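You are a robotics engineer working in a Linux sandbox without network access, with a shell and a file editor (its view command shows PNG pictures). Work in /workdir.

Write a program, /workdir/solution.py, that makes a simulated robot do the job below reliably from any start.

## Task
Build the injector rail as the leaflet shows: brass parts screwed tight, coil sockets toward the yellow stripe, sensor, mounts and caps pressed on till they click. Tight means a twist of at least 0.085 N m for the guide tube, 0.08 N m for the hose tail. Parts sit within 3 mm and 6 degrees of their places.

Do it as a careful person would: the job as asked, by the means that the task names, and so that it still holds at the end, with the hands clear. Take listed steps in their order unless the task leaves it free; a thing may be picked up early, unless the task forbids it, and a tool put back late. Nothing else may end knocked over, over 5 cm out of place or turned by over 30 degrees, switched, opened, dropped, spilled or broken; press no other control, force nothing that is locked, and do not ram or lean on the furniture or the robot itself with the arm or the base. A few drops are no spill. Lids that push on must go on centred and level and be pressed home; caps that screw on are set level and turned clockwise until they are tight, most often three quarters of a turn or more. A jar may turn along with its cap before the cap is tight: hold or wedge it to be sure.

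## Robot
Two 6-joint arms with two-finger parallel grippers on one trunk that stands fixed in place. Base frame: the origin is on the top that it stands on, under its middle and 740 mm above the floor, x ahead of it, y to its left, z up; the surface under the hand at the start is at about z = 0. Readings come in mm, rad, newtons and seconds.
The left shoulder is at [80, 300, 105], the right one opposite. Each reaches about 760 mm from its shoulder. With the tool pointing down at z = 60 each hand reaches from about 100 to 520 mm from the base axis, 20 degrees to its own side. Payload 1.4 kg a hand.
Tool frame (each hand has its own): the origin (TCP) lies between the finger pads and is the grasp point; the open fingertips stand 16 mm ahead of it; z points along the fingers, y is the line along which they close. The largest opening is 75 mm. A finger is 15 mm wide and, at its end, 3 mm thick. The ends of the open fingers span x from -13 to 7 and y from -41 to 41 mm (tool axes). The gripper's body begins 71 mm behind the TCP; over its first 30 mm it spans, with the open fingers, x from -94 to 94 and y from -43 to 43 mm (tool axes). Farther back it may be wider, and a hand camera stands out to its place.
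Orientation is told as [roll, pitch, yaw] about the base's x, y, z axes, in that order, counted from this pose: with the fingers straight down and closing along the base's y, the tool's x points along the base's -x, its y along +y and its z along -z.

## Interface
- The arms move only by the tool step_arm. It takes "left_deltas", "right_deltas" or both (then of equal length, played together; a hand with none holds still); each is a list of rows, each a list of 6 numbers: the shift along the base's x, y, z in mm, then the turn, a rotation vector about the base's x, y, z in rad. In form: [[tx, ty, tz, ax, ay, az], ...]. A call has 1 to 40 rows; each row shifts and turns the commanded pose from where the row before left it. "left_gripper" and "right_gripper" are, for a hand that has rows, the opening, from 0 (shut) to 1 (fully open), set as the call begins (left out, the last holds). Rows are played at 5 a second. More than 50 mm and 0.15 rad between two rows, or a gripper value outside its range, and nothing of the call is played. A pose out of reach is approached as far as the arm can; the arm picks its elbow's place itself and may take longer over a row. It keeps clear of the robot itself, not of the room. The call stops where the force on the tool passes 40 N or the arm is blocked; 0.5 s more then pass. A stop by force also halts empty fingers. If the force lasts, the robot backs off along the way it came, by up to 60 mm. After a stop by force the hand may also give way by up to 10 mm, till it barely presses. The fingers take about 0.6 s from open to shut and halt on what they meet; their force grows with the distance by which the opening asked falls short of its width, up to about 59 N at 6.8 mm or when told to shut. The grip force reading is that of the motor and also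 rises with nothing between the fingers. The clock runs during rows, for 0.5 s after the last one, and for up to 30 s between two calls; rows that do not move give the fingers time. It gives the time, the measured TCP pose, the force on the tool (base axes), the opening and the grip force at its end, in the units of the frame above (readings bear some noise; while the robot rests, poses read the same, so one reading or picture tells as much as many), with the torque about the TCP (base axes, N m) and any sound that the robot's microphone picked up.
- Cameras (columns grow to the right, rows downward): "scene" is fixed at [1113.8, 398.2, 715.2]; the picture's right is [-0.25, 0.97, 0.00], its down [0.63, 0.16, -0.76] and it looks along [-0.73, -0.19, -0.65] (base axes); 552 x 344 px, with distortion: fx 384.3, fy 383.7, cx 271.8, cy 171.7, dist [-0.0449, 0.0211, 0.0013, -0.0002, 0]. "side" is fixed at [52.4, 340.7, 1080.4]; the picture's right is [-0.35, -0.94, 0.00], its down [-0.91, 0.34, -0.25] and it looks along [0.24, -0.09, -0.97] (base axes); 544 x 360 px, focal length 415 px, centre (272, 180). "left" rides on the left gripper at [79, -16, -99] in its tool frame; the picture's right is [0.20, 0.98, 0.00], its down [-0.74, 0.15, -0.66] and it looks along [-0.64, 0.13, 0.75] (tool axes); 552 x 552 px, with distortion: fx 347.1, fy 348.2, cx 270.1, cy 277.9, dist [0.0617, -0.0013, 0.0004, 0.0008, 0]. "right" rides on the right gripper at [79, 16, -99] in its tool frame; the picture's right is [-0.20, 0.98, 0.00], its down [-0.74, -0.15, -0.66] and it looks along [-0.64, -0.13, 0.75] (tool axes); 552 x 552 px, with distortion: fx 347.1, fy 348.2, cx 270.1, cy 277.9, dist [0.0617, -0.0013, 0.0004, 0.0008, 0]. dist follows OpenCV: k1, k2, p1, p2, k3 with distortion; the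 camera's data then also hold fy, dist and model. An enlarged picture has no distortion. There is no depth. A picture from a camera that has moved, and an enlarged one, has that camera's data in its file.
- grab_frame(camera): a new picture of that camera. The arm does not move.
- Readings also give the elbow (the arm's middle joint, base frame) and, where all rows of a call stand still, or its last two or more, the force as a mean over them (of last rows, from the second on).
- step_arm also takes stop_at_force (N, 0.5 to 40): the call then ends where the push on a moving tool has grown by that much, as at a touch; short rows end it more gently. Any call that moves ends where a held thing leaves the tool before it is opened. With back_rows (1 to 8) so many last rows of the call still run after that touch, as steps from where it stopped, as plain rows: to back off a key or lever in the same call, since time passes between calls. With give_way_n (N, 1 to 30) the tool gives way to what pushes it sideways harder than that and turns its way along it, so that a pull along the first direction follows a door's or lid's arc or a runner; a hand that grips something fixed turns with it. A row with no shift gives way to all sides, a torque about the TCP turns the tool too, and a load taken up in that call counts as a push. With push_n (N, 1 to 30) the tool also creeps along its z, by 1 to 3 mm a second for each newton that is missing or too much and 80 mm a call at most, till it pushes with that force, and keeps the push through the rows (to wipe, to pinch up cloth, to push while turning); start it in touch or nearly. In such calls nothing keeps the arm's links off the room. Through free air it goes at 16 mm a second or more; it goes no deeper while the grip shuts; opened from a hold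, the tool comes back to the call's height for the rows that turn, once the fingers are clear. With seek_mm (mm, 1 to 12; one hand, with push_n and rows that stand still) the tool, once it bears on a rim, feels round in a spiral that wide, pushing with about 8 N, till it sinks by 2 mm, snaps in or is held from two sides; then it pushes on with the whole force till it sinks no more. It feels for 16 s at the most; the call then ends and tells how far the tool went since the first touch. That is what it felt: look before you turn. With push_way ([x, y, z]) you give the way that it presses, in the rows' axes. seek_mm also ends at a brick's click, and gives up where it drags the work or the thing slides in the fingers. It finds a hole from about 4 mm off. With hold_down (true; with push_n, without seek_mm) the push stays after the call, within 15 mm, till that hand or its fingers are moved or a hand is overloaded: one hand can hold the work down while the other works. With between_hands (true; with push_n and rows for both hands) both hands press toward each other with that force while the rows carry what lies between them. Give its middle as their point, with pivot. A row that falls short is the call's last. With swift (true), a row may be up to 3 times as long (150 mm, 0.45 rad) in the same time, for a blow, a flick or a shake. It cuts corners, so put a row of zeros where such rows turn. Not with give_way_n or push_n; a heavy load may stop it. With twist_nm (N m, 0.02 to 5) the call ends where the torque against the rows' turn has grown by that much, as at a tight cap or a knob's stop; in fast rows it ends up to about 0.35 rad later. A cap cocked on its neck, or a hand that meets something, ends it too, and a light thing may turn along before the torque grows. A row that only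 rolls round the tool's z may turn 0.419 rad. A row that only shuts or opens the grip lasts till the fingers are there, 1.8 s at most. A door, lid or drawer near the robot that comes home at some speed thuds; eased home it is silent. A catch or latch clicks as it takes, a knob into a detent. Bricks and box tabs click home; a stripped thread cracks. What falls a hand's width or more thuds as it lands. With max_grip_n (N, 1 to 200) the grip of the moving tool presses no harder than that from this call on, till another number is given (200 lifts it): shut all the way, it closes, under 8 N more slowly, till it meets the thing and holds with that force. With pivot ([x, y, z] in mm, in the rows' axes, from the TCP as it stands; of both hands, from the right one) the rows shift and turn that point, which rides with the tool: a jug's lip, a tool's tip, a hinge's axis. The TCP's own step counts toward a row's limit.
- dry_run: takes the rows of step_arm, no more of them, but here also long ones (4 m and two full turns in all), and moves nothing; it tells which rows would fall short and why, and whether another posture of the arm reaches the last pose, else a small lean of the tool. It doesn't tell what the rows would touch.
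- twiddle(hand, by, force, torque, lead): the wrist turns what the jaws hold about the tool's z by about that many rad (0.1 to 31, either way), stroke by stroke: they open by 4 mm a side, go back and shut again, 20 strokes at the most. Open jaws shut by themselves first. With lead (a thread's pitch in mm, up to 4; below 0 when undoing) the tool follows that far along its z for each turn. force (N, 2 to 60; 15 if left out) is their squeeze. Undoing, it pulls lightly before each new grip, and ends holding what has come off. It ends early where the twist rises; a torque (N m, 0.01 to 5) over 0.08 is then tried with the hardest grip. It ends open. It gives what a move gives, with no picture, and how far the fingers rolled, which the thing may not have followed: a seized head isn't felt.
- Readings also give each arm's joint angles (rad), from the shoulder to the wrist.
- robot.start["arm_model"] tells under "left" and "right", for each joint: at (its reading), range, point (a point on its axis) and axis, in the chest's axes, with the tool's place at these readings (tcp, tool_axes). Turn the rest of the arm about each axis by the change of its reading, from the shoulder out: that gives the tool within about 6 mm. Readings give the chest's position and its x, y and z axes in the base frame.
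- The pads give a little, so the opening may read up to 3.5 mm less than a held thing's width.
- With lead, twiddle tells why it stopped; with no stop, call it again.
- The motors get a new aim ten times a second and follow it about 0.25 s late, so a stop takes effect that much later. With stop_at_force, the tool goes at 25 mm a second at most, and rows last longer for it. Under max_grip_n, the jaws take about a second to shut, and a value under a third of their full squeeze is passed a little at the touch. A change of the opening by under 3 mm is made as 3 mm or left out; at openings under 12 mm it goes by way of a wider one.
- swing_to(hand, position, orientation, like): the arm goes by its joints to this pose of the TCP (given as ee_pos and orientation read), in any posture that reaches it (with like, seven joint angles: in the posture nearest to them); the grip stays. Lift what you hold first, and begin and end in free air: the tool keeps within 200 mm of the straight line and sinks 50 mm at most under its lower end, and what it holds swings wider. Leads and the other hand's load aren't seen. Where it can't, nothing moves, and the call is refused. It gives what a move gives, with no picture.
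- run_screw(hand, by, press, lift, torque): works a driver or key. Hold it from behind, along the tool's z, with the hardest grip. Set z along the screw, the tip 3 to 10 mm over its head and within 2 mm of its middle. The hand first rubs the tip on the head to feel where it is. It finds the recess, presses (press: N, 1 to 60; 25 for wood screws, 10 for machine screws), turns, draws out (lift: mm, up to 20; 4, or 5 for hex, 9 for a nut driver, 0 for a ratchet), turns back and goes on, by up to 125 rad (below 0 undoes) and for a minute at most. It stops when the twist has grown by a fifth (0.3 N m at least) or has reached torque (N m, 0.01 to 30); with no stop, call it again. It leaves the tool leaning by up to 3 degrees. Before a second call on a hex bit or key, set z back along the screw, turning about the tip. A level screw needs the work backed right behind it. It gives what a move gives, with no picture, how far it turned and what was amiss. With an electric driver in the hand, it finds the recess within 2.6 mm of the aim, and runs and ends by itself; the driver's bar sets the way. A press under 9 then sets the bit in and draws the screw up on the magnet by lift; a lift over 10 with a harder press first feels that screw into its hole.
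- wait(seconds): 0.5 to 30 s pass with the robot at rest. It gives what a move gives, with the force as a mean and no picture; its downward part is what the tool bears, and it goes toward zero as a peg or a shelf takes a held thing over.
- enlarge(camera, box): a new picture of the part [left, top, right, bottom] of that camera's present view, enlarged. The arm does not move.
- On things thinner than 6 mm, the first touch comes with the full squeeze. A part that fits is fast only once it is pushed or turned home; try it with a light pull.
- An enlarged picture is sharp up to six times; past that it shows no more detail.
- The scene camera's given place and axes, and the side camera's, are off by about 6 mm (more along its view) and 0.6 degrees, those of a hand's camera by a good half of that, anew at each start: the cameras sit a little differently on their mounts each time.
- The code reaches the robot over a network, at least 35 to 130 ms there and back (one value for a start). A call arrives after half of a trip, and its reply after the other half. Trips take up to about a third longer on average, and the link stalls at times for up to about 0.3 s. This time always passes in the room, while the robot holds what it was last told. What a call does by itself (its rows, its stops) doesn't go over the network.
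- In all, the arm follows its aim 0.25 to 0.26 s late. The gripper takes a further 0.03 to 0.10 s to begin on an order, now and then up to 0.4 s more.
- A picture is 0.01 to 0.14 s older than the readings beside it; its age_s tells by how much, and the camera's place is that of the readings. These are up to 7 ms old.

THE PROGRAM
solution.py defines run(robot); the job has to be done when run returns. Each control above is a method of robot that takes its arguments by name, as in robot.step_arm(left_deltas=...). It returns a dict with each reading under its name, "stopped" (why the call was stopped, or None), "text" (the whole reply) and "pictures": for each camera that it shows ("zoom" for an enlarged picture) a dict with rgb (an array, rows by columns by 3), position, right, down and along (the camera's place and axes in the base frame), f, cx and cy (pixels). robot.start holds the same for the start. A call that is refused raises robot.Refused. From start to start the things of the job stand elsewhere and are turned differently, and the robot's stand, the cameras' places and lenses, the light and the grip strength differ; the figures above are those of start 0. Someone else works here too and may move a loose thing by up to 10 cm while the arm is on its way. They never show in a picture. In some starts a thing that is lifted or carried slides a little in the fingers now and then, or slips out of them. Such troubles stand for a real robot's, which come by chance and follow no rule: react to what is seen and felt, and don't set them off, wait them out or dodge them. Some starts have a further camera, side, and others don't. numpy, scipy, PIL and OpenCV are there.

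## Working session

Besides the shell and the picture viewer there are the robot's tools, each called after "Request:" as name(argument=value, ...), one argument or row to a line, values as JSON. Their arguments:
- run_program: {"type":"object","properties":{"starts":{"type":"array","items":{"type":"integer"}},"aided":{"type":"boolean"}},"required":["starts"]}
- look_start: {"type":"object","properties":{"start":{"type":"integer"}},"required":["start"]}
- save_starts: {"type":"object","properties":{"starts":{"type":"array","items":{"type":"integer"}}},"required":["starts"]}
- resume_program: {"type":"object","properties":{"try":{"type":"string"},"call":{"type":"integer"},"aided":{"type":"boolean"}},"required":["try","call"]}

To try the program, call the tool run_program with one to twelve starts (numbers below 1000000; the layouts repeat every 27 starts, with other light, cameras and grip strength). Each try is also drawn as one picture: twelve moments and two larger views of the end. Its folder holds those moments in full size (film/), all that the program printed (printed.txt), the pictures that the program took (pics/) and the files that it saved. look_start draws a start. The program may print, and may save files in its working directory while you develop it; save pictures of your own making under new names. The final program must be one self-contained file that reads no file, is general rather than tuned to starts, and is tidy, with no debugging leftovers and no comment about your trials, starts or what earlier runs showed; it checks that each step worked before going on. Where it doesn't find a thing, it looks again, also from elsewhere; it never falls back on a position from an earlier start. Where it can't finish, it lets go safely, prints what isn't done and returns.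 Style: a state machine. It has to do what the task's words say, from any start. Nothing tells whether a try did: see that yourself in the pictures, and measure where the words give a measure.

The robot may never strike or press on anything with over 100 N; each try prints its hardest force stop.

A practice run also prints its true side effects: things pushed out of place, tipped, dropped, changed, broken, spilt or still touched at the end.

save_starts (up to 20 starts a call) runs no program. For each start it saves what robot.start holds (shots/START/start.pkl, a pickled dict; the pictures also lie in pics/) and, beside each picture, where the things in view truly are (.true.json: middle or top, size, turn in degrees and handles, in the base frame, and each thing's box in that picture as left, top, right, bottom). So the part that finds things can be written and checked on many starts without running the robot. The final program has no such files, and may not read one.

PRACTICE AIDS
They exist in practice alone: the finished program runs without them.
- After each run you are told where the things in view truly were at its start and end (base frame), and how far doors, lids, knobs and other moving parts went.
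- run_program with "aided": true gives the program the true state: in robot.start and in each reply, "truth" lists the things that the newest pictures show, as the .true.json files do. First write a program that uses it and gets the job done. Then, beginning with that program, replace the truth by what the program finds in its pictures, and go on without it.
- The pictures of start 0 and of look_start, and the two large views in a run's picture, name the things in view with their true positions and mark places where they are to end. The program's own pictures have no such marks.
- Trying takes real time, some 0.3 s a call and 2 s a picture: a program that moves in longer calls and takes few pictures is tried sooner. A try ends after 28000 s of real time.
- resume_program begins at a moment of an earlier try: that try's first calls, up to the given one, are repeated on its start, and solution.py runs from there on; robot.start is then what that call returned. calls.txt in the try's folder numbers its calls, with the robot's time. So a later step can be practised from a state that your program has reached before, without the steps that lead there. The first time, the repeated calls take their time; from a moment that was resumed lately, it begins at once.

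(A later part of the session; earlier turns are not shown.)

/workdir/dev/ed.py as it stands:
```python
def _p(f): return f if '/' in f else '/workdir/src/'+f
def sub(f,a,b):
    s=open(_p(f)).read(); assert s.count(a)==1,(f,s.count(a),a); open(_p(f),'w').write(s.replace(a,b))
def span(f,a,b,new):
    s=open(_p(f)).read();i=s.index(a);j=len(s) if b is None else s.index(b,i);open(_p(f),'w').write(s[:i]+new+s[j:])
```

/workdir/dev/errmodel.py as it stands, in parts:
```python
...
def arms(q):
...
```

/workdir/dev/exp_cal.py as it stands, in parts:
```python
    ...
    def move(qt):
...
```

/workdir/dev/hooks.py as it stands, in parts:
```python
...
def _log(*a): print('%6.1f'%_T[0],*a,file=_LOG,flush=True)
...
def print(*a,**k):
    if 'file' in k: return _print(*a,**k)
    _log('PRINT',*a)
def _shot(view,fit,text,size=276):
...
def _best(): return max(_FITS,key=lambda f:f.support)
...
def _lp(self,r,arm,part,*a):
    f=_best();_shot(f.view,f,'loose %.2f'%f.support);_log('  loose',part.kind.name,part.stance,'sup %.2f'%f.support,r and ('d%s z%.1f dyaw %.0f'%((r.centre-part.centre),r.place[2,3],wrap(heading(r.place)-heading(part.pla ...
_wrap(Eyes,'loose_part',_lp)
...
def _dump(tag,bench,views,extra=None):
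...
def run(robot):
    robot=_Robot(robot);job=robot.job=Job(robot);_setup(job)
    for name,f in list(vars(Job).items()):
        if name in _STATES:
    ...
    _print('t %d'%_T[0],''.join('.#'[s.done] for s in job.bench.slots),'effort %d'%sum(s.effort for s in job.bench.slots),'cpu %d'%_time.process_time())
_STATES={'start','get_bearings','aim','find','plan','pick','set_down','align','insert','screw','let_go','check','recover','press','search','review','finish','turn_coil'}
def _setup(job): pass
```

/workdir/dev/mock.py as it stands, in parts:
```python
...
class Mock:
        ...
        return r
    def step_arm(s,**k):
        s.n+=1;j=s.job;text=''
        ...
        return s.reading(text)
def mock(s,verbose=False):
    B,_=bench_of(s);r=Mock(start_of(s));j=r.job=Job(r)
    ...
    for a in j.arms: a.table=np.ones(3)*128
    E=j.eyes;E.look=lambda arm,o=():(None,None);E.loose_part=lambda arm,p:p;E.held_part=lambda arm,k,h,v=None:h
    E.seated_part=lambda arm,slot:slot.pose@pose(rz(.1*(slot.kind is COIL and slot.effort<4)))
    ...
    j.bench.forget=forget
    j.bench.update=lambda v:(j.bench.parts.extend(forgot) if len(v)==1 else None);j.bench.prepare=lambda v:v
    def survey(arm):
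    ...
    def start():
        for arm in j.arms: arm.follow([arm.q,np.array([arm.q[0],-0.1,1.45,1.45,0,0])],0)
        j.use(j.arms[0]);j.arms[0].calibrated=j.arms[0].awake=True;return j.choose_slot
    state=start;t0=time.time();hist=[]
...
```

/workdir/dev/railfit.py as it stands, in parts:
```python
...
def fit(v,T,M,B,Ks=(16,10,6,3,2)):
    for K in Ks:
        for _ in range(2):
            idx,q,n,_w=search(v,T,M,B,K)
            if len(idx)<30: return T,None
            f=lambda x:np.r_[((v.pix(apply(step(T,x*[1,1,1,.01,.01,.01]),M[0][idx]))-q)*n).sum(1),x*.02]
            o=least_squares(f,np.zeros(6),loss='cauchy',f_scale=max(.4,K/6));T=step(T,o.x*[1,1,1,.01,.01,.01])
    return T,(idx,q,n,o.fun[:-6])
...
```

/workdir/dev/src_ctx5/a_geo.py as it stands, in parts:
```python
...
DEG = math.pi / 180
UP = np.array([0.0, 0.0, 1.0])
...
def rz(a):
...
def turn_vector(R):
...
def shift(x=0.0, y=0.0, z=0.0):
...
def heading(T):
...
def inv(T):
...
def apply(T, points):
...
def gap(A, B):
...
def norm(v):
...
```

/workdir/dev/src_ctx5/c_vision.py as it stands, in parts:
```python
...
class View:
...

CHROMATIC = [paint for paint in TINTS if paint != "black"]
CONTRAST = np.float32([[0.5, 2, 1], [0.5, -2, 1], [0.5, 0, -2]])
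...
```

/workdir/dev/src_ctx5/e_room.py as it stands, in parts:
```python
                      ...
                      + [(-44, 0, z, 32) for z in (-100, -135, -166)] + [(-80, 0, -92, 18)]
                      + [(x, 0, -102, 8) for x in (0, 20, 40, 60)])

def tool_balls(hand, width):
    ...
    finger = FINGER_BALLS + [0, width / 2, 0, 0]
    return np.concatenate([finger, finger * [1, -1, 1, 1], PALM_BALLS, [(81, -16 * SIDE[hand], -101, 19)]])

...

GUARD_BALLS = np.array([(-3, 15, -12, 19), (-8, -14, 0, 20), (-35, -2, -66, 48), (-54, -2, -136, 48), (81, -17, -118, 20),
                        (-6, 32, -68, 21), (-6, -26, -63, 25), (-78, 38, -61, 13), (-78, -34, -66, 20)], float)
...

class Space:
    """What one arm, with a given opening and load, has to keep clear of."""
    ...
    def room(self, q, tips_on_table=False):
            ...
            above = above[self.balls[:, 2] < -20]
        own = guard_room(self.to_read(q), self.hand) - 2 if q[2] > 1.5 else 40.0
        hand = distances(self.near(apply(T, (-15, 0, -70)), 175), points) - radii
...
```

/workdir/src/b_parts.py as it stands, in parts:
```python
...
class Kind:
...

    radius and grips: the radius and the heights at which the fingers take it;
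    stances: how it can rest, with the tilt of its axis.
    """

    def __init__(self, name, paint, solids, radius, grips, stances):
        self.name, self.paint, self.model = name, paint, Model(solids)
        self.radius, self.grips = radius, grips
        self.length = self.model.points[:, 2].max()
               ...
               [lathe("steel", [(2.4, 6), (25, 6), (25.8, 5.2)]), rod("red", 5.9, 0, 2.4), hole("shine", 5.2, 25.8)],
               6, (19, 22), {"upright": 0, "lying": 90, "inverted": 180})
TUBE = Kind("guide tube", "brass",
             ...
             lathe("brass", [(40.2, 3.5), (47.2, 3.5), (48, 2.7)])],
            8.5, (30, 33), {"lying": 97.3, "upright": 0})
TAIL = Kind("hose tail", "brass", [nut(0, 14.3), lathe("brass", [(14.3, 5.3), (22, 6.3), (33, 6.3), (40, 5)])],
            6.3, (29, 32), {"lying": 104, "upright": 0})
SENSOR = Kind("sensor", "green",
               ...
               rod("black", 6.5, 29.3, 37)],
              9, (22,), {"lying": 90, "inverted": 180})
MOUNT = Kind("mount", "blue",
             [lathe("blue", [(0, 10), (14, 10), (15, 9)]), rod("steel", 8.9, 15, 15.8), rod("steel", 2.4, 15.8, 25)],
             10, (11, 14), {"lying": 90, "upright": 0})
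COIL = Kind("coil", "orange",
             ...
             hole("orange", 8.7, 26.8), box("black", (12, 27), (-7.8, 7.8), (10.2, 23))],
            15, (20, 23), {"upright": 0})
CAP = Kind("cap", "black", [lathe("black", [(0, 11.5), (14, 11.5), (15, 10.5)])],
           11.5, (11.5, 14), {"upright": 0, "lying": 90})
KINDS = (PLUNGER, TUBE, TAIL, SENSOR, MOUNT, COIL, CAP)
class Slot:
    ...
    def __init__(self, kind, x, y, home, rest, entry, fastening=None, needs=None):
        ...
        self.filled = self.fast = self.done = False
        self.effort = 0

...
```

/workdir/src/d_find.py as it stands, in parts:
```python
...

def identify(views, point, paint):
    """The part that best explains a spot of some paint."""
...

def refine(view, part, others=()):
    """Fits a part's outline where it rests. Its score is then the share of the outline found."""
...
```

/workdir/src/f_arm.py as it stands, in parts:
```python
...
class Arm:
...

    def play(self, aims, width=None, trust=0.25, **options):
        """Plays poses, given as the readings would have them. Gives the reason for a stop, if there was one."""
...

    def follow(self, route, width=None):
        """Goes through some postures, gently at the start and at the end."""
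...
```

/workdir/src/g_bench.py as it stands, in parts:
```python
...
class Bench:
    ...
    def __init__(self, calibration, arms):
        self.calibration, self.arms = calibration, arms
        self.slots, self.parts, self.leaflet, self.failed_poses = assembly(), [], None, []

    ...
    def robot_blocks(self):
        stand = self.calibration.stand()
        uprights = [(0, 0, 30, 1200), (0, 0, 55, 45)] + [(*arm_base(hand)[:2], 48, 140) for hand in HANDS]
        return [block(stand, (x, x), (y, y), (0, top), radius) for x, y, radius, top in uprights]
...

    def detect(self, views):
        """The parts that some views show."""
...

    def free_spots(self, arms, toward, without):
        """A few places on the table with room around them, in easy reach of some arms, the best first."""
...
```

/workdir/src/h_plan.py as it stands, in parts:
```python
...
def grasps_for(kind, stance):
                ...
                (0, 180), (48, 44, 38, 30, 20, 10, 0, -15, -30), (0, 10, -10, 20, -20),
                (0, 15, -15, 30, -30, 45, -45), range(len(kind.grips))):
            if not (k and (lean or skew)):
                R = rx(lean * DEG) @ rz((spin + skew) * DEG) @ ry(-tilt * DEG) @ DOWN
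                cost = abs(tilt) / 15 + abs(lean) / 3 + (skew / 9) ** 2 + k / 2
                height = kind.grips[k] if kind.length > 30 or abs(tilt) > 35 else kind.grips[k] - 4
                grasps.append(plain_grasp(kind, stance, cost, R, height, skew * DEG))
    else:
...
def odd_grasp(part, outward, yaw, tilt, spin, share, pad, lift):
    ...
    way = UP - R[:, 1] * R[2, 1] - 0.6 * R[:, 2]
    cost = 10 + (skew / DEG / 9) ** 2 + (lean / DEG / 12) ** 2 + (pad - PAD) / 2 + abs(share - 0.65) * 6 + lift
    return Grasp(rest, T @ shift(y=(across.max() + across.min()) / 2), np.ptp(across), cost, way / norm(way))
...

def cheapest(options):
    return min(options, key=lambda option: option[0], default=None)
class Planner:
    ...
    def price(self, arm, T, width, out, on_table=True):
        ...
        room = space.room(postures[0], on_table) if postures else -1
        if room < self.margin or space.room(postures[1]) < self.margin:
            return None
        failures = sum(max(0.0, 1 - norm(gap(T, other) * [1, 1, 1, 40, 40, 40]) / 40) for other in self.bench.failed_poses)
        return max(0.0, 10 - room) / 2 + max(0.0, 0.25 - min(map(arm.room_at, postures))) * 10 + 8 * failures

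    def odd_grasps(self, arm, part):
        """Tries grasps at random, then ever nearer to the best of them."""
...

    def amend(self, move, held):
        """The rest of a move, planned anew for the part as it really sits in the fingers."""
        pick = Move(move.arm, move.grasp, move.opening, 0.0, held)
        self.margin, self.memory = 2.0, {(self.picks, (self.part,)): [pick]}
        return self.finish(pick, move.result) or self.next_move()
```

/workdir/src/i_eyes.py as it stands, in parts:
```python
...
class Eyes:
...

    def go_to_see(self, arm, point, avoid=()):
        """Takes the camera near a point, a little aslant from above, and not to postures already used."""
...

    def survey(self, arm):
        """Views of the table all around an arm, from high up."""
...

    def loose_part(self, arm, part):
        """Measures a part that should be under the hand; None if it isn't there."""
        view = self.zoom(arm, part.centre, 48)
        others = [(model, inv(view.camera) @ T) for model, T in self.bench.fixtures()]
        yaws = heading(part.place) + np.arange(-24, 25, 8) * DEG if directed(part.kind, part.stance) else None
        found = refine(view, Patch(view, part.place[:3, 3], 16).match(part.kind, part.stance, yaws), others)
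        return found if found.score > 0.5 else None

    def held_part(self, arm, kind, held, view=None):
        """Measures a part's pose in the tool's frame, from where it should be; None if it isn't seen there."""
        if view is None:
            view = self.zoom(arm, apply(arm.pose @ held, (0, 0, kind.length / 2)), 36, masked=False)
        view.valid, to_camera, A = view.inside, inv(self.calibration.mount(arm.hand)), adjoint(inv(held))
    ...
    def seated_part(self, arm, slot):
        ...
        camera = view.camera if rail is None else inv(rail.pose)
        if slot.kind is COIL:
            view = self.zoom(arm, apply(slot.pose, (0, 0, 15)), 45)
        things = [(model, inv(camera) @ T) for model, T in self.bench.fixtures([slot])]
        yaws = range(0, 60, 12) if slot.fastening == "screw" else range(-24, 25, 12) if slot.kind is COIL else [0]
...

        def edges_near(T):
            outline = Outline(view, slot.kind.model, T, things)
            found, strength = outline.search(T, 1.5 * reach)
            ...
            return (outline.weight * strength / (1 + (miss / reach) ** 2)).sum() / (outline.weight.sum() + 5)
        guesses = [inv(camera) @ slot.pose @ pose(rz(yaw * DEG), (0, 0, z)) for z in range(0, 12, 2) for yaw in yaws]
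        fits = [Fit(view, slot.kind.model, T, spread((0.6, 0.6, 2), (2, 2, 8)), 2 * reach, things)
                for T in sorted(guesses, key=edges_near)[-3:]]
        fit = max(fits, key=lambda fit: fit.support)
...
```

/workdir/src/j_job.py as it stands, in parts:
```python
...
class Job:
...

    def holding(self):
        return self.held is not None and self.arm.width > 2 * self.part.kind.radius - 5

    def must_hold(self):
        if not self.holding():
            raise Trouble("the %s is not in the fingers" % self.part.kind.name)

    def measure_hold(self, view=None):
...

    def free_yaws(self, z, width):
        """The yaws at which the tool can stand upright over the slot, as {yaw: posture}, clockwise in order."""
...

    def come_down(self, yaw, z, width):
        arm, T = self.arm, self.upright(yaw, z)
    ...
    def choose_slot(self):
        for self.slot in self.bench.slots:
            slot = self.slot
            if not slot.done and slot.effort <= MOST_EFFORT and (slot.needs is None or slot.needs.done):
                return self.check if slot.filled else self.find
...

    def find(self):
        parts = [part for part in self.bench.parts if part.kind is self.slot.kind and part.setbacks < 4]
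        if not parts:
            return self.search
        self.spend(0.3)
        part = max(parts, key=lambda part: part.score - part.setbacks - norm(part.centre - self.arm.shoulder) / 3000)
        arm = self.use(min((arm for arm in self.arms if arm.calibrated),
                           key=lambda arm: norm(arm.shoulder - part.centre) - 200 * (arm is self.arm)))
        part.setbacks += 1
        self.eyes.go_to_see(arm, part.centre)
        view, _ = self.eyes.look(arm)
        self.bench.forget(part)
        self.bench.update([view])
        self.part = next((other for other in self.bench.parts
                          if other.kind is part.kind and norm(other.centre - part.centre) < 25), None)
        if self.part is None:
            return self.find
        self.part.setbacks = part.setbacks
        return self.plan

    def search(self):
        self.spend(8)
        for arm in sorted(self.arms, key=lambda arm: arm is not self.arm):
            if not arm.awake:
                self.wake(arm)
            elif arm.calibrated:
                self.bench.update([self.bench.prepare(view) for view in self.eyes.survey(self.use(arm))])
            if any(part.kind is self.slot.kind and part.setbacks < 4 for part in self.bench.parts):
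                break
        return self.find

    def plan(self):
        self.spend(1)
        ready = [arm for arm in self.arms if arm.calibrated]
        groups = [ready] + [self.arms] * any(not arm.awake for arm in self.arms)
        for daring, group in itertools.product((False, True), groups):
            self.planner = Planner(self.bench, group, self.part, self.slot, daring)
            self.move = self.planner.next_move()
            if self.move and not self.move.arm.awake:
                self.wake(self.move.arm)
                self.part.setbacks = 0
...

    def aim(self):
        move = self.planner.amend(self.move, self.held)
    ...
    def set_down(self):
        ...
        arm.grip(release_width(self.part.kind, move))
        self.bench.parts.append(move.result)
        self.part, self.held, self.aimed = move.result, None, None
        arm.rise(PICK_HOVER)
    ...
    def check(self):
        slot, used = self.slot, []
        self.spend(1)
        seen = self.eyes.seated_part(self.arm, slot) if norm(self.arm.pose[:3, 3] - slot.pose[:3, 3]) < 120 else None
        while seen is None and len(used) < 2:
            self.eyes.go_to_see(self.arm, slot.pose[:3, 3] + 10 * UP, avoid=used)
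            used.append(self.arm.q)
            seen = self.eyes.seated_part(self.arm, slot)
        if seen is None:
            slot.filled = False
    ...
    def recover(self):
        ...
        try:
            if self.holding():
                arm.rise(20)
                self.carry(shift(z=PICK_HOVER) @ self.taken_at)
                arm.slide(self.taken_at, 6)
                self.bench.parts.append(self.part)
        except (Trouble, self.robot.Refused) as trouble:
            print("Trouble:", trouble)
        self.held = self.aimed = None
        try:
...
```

```bash
cd /workdir && cat > /tmp/e.py <<'E'
exec(open('/workdir/dev/ed.py').read())
# ---- parts
sub('b_parts.py','''    radius and grips: the radius and the heights at which the fingers take it;
''','''    radius and body: the radius and the ends of the section that the fingers take; grips: the best heights on it;
''')
sub('b_parts.py','radius, grips, stances):','radius, body, grips, stances):')
sub('b_parts.py','self.radius, self.grips = radius, grips','self.radius, self.body, self.grips = radius, body, grips')
sub('b_parts.py','6, (19, 22),','6, (0, 25.8), (19, 22),')
sub('b_parts.py','8.5, (30, 33),','8.5, (11.8, 39.5), (30, 33),')
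sub('b_parts.py','6.3, (29, 32),','6.3, (14.3, 39), (29, 32),')
sub('b_parts.py','9, (22,),','9, (10.8, 29.3), (22,),')
sub('b_parts.py','10, (11, 14),','10, (0, 15.8), (11, 14),')
sub('b_parts.py','15, (20, 23),','15, (0, 26.8), (20, 23),')
sub('b_parts.py','11.5, (11.5, 14),','11.5, (0, 15), (11.5, 14),')
# ---- room
sub('e_room.py','''+ [(x, 0, -102, 8) for x in (0, 20, 40, 60)])''','''+ [(-10, 0, -112, 12)])
CAMERA_BALLS = np.array([(80, -16, -102, 17), (84, -17, -116, 21), (10, -7, -113, 11), (30, -10, -113, 11), (50, -13, -113, 11)])''')
sub('e_room.py','[(81, -16 * SIDE[hand], -101, 19)]])','CAMERA_BALLS * [1, SIDE[hand], 1, 1]])')
span('e_room.py','GUARD_BALLS =','class Space','''GUARD_BALLS = np.array([(-3, 15, -12, 19), (-8, -14, 0, 20), (-35, -2, -66, 48), (-54, -2, -136, 48), (81, -17, -118, 32),
                        (-6, 32, -68, 21), (-6, -26, -63, 25), (-78, 38, -61, 13), (-78, -34, -66, 20)], float)
MAST = [(0, 0, 30, 1200), (0, 0, 55, 45)]
MAST_BLOCKS = [pillar(*upright) for upright in MAST]


def guard_room(q, hand):
    """How far the arm is from where the robot stops it to spare its foot, its upper link or the mast."""
    joints, T = skeleton(q, hand)
    points, foot = apply(T, GUARD_BALLS[:, :3] * [1, SIDE[hand], 1]), arm_base(hand) + [6, 0, -61]
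    rooms = [(joints[3] - arm_base(hand)) @ rz(q[0])[:, 0] - 60]
    if q[2] > 1.6:
        for a, b, radius in ((*np.array(joints[:2]), 42), (foot - [0, 74, 0], foot + [0, 74, 0], 31)):
            along = np.clip((points - a) @ (b - a) / norm(b - a) ** 2, 0, 1)
            rooms.append((np.linalg.norm(points - a - np.outer(along, b - a), axis=1) - GUARD_BALLS[:, 3]).min() - radius)
    if q[0] * SIDE[hand] < -0.8:
        links = link_balls(q, hand)
        rooms.append((distances(MAST_BLOCKS, points) - GUARD_BALLS[:, 3]).min() - 2)
        rooms.append((distances(MAST_BLOCKS, links[:, :3]) - links[:, 3]).min() - 24)
    return min(rooms)


''')
sub('e_room.py','own = guard_room(self.to_read(q), self.hand) - 2 if q[2] > 1.5 else 40.0','own = guard_room(self.to_read(q), self.hand) - 2')
sub('g_bench.py','uprights = [(0, 0, 30, 1200), (0, 0, 55, 45)] +','uprights = MAST +')
# ---- arm
span('f_arm.py','    def play(self','    def follow(self','''    def rows(self, aims):
        return [[float(x) for x in (*(B - A)[:3, 3], *turn_vector(B[:3, :3] @ A[:3, :3].T))]
                for A, B in zip([self.command, *aims], aims)]

    def play(self, aims, width=None, trust=0.25, **options):
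        """Plays poses, given as the readings would have them. Gives the reason for a stop, if there was one."""
        if width is not None:
            options[self.hand + "_gripper"] = float(np.clip(width / FULL_WIDTH, 0, 1))
        while aims:
            aims = [T for A, B in zip([self.command, *aims], aims) for T in between(A, B, 45, 0.145)]
            reading = self.robot.step_arm(**{self.hand + "_deltas": self.rows(aims[:40])}, **options)
            self.command, aims = aims[:40][-1], aims[40:]
            self.note(reading, trust)
            if reading.get("stopped") or aims and "would meet" in reading["text"]:
                return reading.get("stopped") or "it would meet the robot"
        return None

    def is_allowed(self, q):
        """Asks the robot whether it would let the arm into a posture."""
        aims = [self.aim(step) for step in np.linspace(self.q, q, 7)[1:]]
        return "no clear posture" not in self.robot.dry_run(**{self.hand + "_deltas": self.rows(aims)})["text"]

''')
# ---- find
sub('c_vision.py','''CHROMATIC = [''','''def agreement(view, model, T, others=()):
    """The share of a model's outline that has an edge within a millimetre or so."""
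    outline, reach = Outline(view, model, T, others), view.f / norm(T[:3, 3])
    found, strength = outline.search(T, 1.5 * reach)
    miss = np.linalg.norm(found - view.pixels(apply(T, outline.points)), axis=1)
    return (outline.weight * strength / (1 + (miss / reach) ** 2)).sum() / (outline.weight.sum() + 5)


CHROMATIC = [''')
span('d_find.py','def identify(','def refine(','''def identify(views, point, kinds):
    """The part of some kinds that best explains a spot."""
    views, found = views_of(views, point)[:3], []
    patch = views and Patch(views[0], point, 20 if kinds[0].length > 26 else 12)
    for kind in kinds if views else ():
        for stance in kind.stances:
            first = patch.match(kind, stance)
            yaws = heading(first.place) + np.array([-8, 0, 8] if stance == "lying" else [0]) * DEG
            scores = [first.score]
            if first.score > 0.2:
                scores += [Patch(view, first.place[:3, 3], 6).match(kind, stance, yaws).score for view in views[1:]]
            first.score = np.mean(scores) - (0.0 if stance == next(iter(kind.stances)) else 0.1)
            found.append(first)
    return max(found, key=lambda part: part.score, default=None)


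''')
s=open('/workdir/src/d_find.py').read().rstrip('\n')
open('/workdir/src/d_find.py','w').write(s+'''


def recognise(view, expected, kinds, others):
    """What a close view shows where some part is expected: a part of some kinds, well measured, or None."""
    patch, best = Patch(view, expected.place[:3, 3], 18), (0.0, None)
    guesses = [patch.match(kind, stance) for kind in kinds for stance in kind.stances]
    if expected.stance == "lying":
        guesses += [patch.match(expected.kind, "lying", heading(expected.place) + np.arange(a - 24, a + 25, 8) * DEG)
                    for a in (0, 180)]
    for guess in guesses:
        if guess.score > max(other.score for other in guesses) - 0.2:
            found = refine(view, guess, others)
            if found.kind is COIL and found.stance != "lying":
                turned = [Part(COIL, found.stance, found.place @ pose(rz(yaw * DEG))) for yaw in range(0, 360, 6)]
                found = refine(view, max(turned, key=lambda part: agreement(
                    view, COIL.model, inv(view.camera) @ part.pose, others)), others)
            merit = found.score + guess.score + 0.05 * ((found.kind, found.stance) == (expected.kind, expected.stance))
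            if found.score > 0.5 and merit > best[0]:
                best = (merit, found)
    return best[1]


''')
# ---- bench
span('g_bench.py','    def detect(self','    def free_spots','''    def wanted(self, paint):
        """The kinds of some paint of which parts are still loose."""
        return [kind for kind in KINDS
                if kind.paint == paint and any(slot.kind is kind and not slot.filled for slot in self.slots)]

    def within_reach(self, point):
        return (abs(point[1]) < BENCH_HALF_WIDTH - 15 and apply(inv(self.calibration.stand()), point)[0] > -50
                and min(norm(point - arm.shoulder) for arm in self.arms) < 820)

    def detect(self, views):
        """The parts that some views show."""
        plan, found = Plan(views), []
        for paint, floor in FLOORS.items():
            points = [np.array([x, y, 0.0]) for x, y in plan.peaks(paint, floor)] if self.wanted(paint) else []
            for point in list(filter(self.within_reach, points))[:40]:
                taken = any(norm(part.centre[:2] - point[:2]) < part.kind.radius + 11 for part in found)
                on_holder = distances(blocks_of(HOLDER, np.eye(4)), point[None])[0] < 5
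                if taken or on_holder and paint in ("steel", "black"):
                    continue
                part = identify(views, point, self.wanted(paint))
                if part and part.score > LEAST_SCORE[paint] and not any(overlap(part, other) for other in found):
                    found.append(part)
        return found

    def update(self, views):
        """Takes in what some views show: parts that have come, moved or gone. Nearer views count for more."""
        found = self.detect(views)
        for known in list(self.parts):
            if known.kind not in self.wanted(known.kind.paint):
                self.forget(known)
            elif not any(part.kind is known.kind and overlap(known, part) for part in found):
                again = identify(views, known.place[:3, 3], [known.kind])
                if again and again.score < 0.45 * known.score and again.seen_from < known.seen_from + 130:
                    self.forget(known)
        for part in found:
            if all(part.seen_from < known.seen_from + 130 if part.kind is known.kind else part.score > known.score
                   for known in self.parts if overlap(known, part)):
                self.enter(part)

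    def enter(self, part):
        """Notes a part in place of those that were thought to be there."""
        for known in self.parts:
            if overlap(known, part):
                self.forget(known)
                part.setbacks = max(part.setbacks, known.setbacks * (known.kind is part.kind))
        self.parts.append(part)

    def forget(self, part):
        self.parts = [other for other in self.parts if other is not part]

''')
# ---- eyes
span('i_eyes.py','    def loose_part(','    def held_part(','''    def loose_part(self, arm, part):
        """Looks closely at where a part should be, and notes what is there. Gives that if it is of the same kind."""
        view = self.zoom(arm, part.centre, 52)
        others = [(model, inv(view.camera) @ T) for model, T in self.bench.fixtures()]
        found = recognise(view, part, self.bench.wanted(part.kind.paint), others)
        self.bench.forget(part)
        if found:
            found.setbacks = part.setbacks
            self.bench.enter(found)
        return found if found and found.kind is part.kind else None

''')
span('i_eyes.py','''        if slot.kind is COIL:
            view = self.zoom''','''        things = [(model, inv(camera)''','''        if slot.kind in (COIL, PLUNGER):
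            view = self.zoom(arm, apply(slot.pose, (0, 0, 15)), 45)
''')
span('i_eyes.py','''
        def edges_near(T):''','''        guesses = [inv(camera)''','')
sub('i_eyes.py','sorted(guesses, key=edges_near)[-3:]]','sorted(guesses, key=lambda T: agreement(view, slot.kind.model, T, things))[-3:]]')
# ---- plan
sub('h_plan.py','''            if not (k and (lean or skew)):
''','''            spread_of_pads = (kind.radius * abs(math.sin(skew * DEG)) + 4.8) / math.cos(skew * DEG)
            low, high = kind.body[0] + spread_of_pads, kind.body[1] - spread_of_pads
            if low < high and not (k and (lean or skew)):
''')
sub('h_plan.py','(0, 15, -15, 30, -30, 45, -45)','(0, 12, -12, 22, -22, 32, -32)')
sub('h_plan.py','''                grasps.append(plain_grasp(kind, stance, cost, R, height, skew * DEG))''','''                height = max((low + high) / 2, min(height, high - 3)) if skew else height
                grasps.append(plain_grasp(kind, stance, cost, R, height, skew * DEG))''')
sub('h_plan.py','(skew / 9) ** 2 + k / 2','(skew / 7) ** 2 + k / 2')
sub('h_plan.py','cost = 10 + (skew / DEG / 9) ** 2','cost = 10 + (skew / DEG / 7) ** 2')
sub('h_plan.py','''        if room < self.margin or space.room(postures[1]) < self.margin:
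            return None
        failures = sum(max(0.0, 1 - norm(gap(T, other) * [1, 1, 1, 40, 40, 40]) / 40) for other in self.bench.failed_poses)
''','''        if room < self.margin or space.room(postures[1]) < self.margin:
            return None
        if any(likeness(T, other) > 0.7 for other in self.bench.barred_poses):
            return None
        failures = sum(likeness(T, other) for other in self.bench.failed_poses)
''')
sub('h_plan.py','''def cheapest(options):''','''def likeness(A, B):
    return max(0.0, 1 - norm(gap(A, B) * [1, 1, 1, 40, 40, 40]) / 40)


def cheapest(options):''')
sub('h_plan.py','''    def amend(self''','''    def still_suits(self, move, place):
        """Whether a move's grasp can be made with the part a little off its place."""
        self.margin, self.daring = 1.5, True
        out = PICK_HOVER * place[:3, :3] @ move.grasp.way
        return self.price(move.arm, place @ move.grasp.tool, move.opening, out) is not None

    def amend(self''')
sub('h_plan.py','self.margin, self.memory = 2.0, {','self.memory = {')
sub('g_bench.py','self.slots, self.parts, self.leaflet, self.failed_poses = assembly(), [], None, []','''self.slots, self.parts, self.leaflet = assembly(), [], None
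        self.failed_poses, self.barred_poses = [], []''')
# ---- job
sub('j_job.py','''        if not self.holding():
            raise Trouble("the %s is not in the fingers" % self.part.kind.name)
''','''        if abs(self.arm.width + 1 - 2 * self.part.kind.radius) > 4:
            raise Trouble("the %s is not held as it should be" % self.part.kind.name)
''')
sub('j_job.py','''    def holding(self):
        return self.held is not None and self.arm.width > 2 * self.part.kind.radius - 5

''','')
sub('j_job.py','if self.holding():','if self.held is not None and arm.width > 4:')
span('j_job.py','    def free_yaws(','    def come_down(','''    def postures_over(self, arm, z, width):
        """The yaws at which a tool can stand upright over the slot, as {yaw: posture}, clockwise in order."""
        space = Space(arm, self.bench.blocks(arm, [self.slot]), width)
        postures = {yaw: arm.solve(self.upright(yaw, z), 0.1) for yaw in np.arange(0, 360, 5) * DEG}
        free = [(yaw, q) for yaw, q in postures.items() if q is not None and space.room(q) > 0.5
                and arm.solve(self.upright(yaw, z + 30), 0.02) is not None]
        return dict(sorted(free, key=lambda pair: -pair[1][5]))

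    def free_yaws(self, z, width):
        """Chooses the arm to work on the part in the slot. Gives its postures over it."""
        options = {arm: self.postures_over(arm, z, width) for arm in self.arms if arm.calibrated}
        arm = max(options, key=lambda arm: min(len(options[arm]), 12) + 0.5 * (arm is self.arm))
        if not options[arm]:
            raise Trouble("no room over the " + self.slot.kind.name)
        return options[self.use(arm)]

''')
span('j_job.py','    def find(self):','    def aim(self):','''    def find(self):
        parts = [part for part in self.bench.parts if part.kind is self.slot.kind and part.setbacks < 4]
        if not parts:
            return self.search
        self.spend(0.3)
        part = max(parts, key=lambda part: 3 * min(part.score, 0.5) - part.setbacks - norm(part.centre) / 2000)
        arm = self.use(min((arm for arm in self.arms if arm.calibrated),
                           key=lambda arm: norm(arm.shoulder - part.centre) - 200 * (arm is self.arm)))
        part.setbacks += 1
        self.eyes.go_to_see(arm, part.centre, self.slot.viewpoints)
        self.bench.update([self.eyes.look(arm)[0]])
        self.part = self.eyes.loose_part(arm, next(
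            (other for other in self.bench.parts if other.kind is part.kind and overlap(other, part)), part))
        return self.plan if self.part else self.find

    def search(self):
        self.spend(8)
        bench, kind = self.bench, self.slot.kind
        bench.parts = [part for part in bench.parts if part.kind.paint != kind.paint]
        for arm in sorted(self.arms, key=lambda arm: arm is not self.arm):
            if not arm.awake:
                self.wake(arm)
            elif arm.calibrated:
                bench.update([bench.prepare(view) for view in self.eyes.survey(self.use(arm))])
            if any(part.kind is kind and part.score > 0.42 for part in bench.parts):
                return self.find
        for x, y in RINGS if kind.radius < 11 else ():
            bench.enter(Part(kind, next(iter(kind.stances)), shift(x, y, 4), 0.42))
        return self.find

    def plan(self):
        self.spend(0.5)
        ready = [arm for arm in self.arms if arm.calibrated]
        groups = [ready] + [self.arms] * any(not arm.awake for arm in self.arms)
        for daring, group in itertools.product((False, True), groups):
            self.planner = Planner(self.bench, group, self.part, self.slot, daring)
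            self.move = self.planner.next_move()
            if self.move:
                return self.approach
        self.part.setbacks += 1
        raise Trouble("no way to take the " + self.part.kind.name)

    def approach(self):
        arm, grasp, part = self.move.arm, self.move.grasp, self.part
        if not arm.awake:
            self.wake(arm)
            part.setbacks = 0
            return self.find
        for T in (part.place @ grasp.tool, self.move.goal):
            if guard_room(arm.solve(T, 0), arm.hand) < 60 and not arm.is_allowed(arm.solve(T, 0)):
                self.bench.barred_poses.append(T)
                return self.plan
        self.aimed, out = part.place @ grasp.tool, part.place[:3, :3] @ grasp.way
        self.eyes.travel(self.use(arm), arm.solve(shift(*PICK_HOVER * out) @ self.aimed, 0), self.move.opening)
        self.part, self.aimed = self.eyes.loose_part(arm, part), None
        if self.part is None:
            return self.find
        place = self.part.place if directed(part.kind, part.stance) else pose(part.place[:3, :3], self.part.place[:3, 3])
        if (self.part.stance != part.stance or abs(heading(inv(part.place) @ place)) > 20 * DEG
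                or not self.planner.still_suits(self.move, place)):
            return self.plan
        self.aimed = self.taken_at = place @ grasp.tool
        return self.pick

    def pick(self):
        arm, T, grasp = self.arm, self.taken_at, self.move.grasp
        out = (T @ inv(grasp.tool))[:3, :3] @ grasp.way
        arm.slide(shift(*(PICK_HOVER - 10) * out) @ T)
        arm.settle(shift(*(PICK_HOVER - 10) * out) @ T, 2.0, tries=2)
        arm.slide(T, 8)
        if arm.settle(T, 1.0, tries=3) > 3 and arm.settle(T, 1.5, tries=4) > 6:
            raise Trouble("the hand didn't get to the " + self.part.kind.name)
        self.held, self.offset = centred(inv(arm.pose) @ self.part.pose), np.eye(4)
        arm.grip(0)
        self.bench.forget(self.part)
        self.must_hold()
        arm.slide(shift(*PICK_HOVER * out) @ T, 10)
        self.must_hold()
        self.measure_hold()
        return self.aim

''')
sub('j_job.py','''                arm.rise(20)
                self.carry(shift(z=PICK_HOVER) @ self.taken_at)
                arm.slide(self.taken_at, 6)
                self.bench.parts.append(self.part)
        except (Trouble, self.robot.Refused) as trouble:
            print("Trouble:", trouble)
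''','''                if norm((arm.pose - self.taken_at)[:3, 3]) > PICK_HOVER + 15:
                    arm.rise(20)
                    self.carry(shift(z=PICK_HOVER) @ self.taken_at)
                arm.slide(self.taken_at, 6)
        except (Trouble, self.robot.Refused) as trouble:
            print("Trouble:", trouble)
        if self.held is not None:
            self.bench.enter(self.part)
''')
sub('j_job.py','''        slot, used = self.slot, []
''','''        slot = self.slot
''')
sub('j_job.py','''        while seen is None and len(used) < 2:
            self.eyes.go_to_see(self.arm, slot.pose[:3, 3] + 10 * UP, avoid=used)
            used.append(self.arm.q)
            seen = self.eyes.seated_part(self.arm, slot)
''','''        for _ in range(2):
            if seen is None:
                self.eyes.go_to_see(self.arm, slot.pose[:3, 3] + 10 * UP, slot.viewpoints)
                seen = self.eyes.seated_part(self.arm, slot)
''')
sub('j_job.py','''        self.bench.parts.append(move.result)
''','''        self.bench.enter(move.result)
''')
sub('b_parts.py','self.effort = 0','self.effort, self.viewpoints = 0, []')
span('i_eyes.py','    def go_to_see(','    def survey(','''    def go_to_see(self, arm, point, used):
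        """Takes the camera near a point, a little aslant from above, unlike the postures in a list; adds to that."""
        def cost(option):
            q, slant, distance = option
            sameness = sum(max(0.0, 1 - norm(q - other)) for other in used)
            return abs(slant - 32 * DEG) * 4 + distance / 120 + norm(q - arm.q) / 2 + sameness * 6
        for ranges in ((210, 270), (340, 420, 500)):
            for q, _, _ in sorted(self.viewpoints(arm, point, ranges), key=cost)[:3]:
                if self.try_travel(arm, q):
                    used.append(q)
                    return
        raise Trouble("no place to look from")

''')
# ---- dev
sub('/workdir/dev/mock.py',"E.loose_part=lambda arm,p:p;","E.loose_part=lambda arm,p:(p if p.score!=0.42 else j.bench.forget(p));")
sub('/workdir/dev/mock.py',"j.bench.update=lambda v:(j.bench.parts.extend(forgot) if len(v)==1 else None)","j.bench.update=lambda v:None")
sub('/workdir/dev/mock.py',"    def step_arm(s","    def dry_run(s,**k): return {'text':''}\n    def step_arm(s")
sub('/workdir/dev/mock.py',"def mock(s","_det=Space.detour\ndef _d(self,a,b,*x):\n    r=_det(self,a,b,*x);print('   detour',self.hand,a,b,r and len(r),'%.0f %.0f'%(self.room(a),self.room(b)));return r\nSpace.detour=_d\ndef mock(s")
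sub('/workdir/dev/mock.py',"j.use(j.arms[0]);","j.arms[1].follow([j.arms[1].q,park_posture('right')]);j.arms[1].parked=True;")
sub('/workdir/dev/hooks.py',"""    f=_best();_shot(f.view,f,'loose %.2f'%f.support);_log('  loose',part.kind.name,part.stance,'sup %.2f'%f.support,r and ('d%s""","""    f=min(_FITS,key=lambda f:abs(f.support-r.score)) if r else _best();_dump('loose',self.bench,[f.view],(KINDS.index(part.kind),part.stance,part.place))
    _shot(f.view,f,'loose %.2f'%f.support);_log('  loose',part.kind.name,part.stance,part.centre,'sup %.2f'%f.support,r and (r.stance+' d%s""")
sub('/workdir/dev/hooks.py',"_log('PRINT',*a)","_log('PRINT',*a,'w%.1f'%_J[0].arm.width if _J else '')")
sub('/workdir/dev/hooks.py',"_IM=[];","_J=[];")
sub('/workdir/dev/hooks.py',"_setup(job)\n    for","_setup(job);_J.append(job)\n    for")
sub('/workdir/dev/hooks.py',"'start','get_bearings','aim',","'start','approach',")
E
python3 /tmp/e.py && export OMP_NUM_THREADS=1; (timeout 560 python3 dev/mock.py 0 1 2 5 6 7 8 9 10 11 > /tmp/p1.txt 2>&1 &) ; timeout 560 python3 dev/mock.py 12 13 14 15 16 17 18 19 21 22 23 > /tmp/p2.txt 2>&1; sleep 15; cat /tmp/p1.txt /tmp/p2.txt | grep -v 'Not done' | cut -c1-200 | head -70
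```

```text
   0 search coil Trouble: too many attempts at the coil ('upright', array([126.02,  98.64,  13.43]))
0 ###############.###. robot 1370s calls 632 picks 32 cpu 35s right
   detour left [-0.26  0.5   1.64  0.31 -0.07  1.75] [-0.46  1.06  0.58  1.15  0.07 -1.69] 3 14 6
   detour left [-0.46  1.06  0.58  1.15  0.07 -1.69] [ 0.13  0.25  1.57  1.31  0.12 -1.77] 7 1 12
1 #################### robot 1357s calls 645 picks 35 cpu 57s 
2 #################### robot 1376s calls 664 picks 35 cpu 40s 
5 #################### robot 1291s calls 616 picks 32 cpu 31s 
   detour right [-0.5  -0.6   1.9   1.45 -0.   -0.  ] [ 0.   -0.1   1.45  1.45  0.45 -1.57] 3 29 7
   detour right [-0.   -0.1   1.45  1.45  0.45 -1.57] [ 0.19  0.32  1.43  0.96  0.03 -1.17] 3 7 19
6 #################### robot 1366s calls 650 picks 33 cpu 34s right
   detour left [-0.96 -0.08  2.18  0.91 -0.56  0.59] [-1.19  0.17  1.96  1.19 -0.26  1.95] 5 35 9
7 #################### robot 1342s calls 645 picks 33 cpu 38s 
   detour left [-1.23  0.58  1.42  1.35 -0.18  0.71] [-1.25  0.38  1.72  1.27  0.13 -0.58] 4 6 8
8 #################### robot 1394s calls 663 picks 35 cpu 38s 
9 #################### robot 1291s calls 623 picks 33 cpu 26s 
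10 #################### robot 1248s calls 603 picks 31 cpu 22s 
11 #################### robot 1327s calls 643 picks 33 cpu 25s 
12 #################### robot 1306s calls 624 picks 33 cpu 35s 
13 #################### robot 1282s calls 616 picks 32 cpu 31s 
14 #################### robot 1338s calls 644 picks 33 cpu 31s 
15 #################### robot 1315s calls 633 picks 32 cpu 27s 
   detour left [-1.24  0.3   1.74  1.09  0.   -1.43] [-1.33  0.38  1.68  1.25  0.64  1.85] 4 10 10
   detour left [-1.32  0.51  1.45  1.12 -0.16  0.35] [-1.    0.3   1.74  1.1   0.    1.47] 5 3 4
16 #################### robot 1355s calls 654 picks 34 cpu 33s 
   detour left [-1.12  0.84  0.83  1.04 -0.04  1.14] [-1.14  0.77  1.18  0.45 -0.31 -0.32] 3 40 4
17 #################### robot 1394s calls 659 picks 36 cpu 40s right
18 #################### robot 1317s calls 635 picks 32 cpu 27s 
19 #################### robot 1355s calls 652 picks 34 cpu 29s 
   detour left [-1.26  0.28  1.78  1.09 -0.   -1.42] [-1.39  0.41  1.69  1.31  0.73  1.95] 5 10 11
21 #################### robot 1260s calls 595 picks 30 cpu 32s 
22 #################### robot 1343s calls 641 picks 33 cpu 26s 
23 #################### robot 1375s calls 654 picks 34 cpu 29s 
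```

```bash
cd /workdir && wc -l src/*.py && ls dev && ls runs | tail -20 && df -h . | tail -1
```

```text
   174 src/a_geo.py
    96 src/b_models.py
    72 src/b_parts.py
   233 src/c_vision.py
   184 src/d_calib.py
   217 src/d_find.py
   180 src/e_room.py
   158 src/f_arm.py
   143 src/g_bench.py
   303 src/h_plan.py
   157 src/i_eyes.py
   430 src/j_job.py
  2347 total
D.py
L.py
cal007.pkl
cal3.py
det1.py
det2.py
dims.py
dims2.py
dims3.py
dims4.py
dry1.py
dry2.py
dry3.py
dry4.py
dryrows.pkl
ed.py
err2.pkl
err2.py
err3.py
errdata.pkl
errfit.py
errmodel.py
exp_cal.py
exp_cal2.py
exp_env.py
exp_fric.py
exp_survey.py
hooks.py
kin0.py
layouts.pkl
leaf.py
lg.sh
maps
maps1.py
mock.py
plan1.py
plan2.py
plan3.py
plan4.py
plot_fric.py
railfit.py
railfit2.pkl
sh.py
src_ctx5
stats.py
stats2.py
vis0.py
x1.py
x2.py
x3.py
x4.py
x5.py
x6.py
017_start18
017_start19
017_start20
017_start21
017_start22
017_start23
018_start4
019_start0
019_start1
019_start10
019_start11
019_start12
019_start13
019_start14
019_start5
019_start6
019_start7
019_start8
019_start9
020_start7
/dev/vda        252G  3.6G   78G   5% /
```

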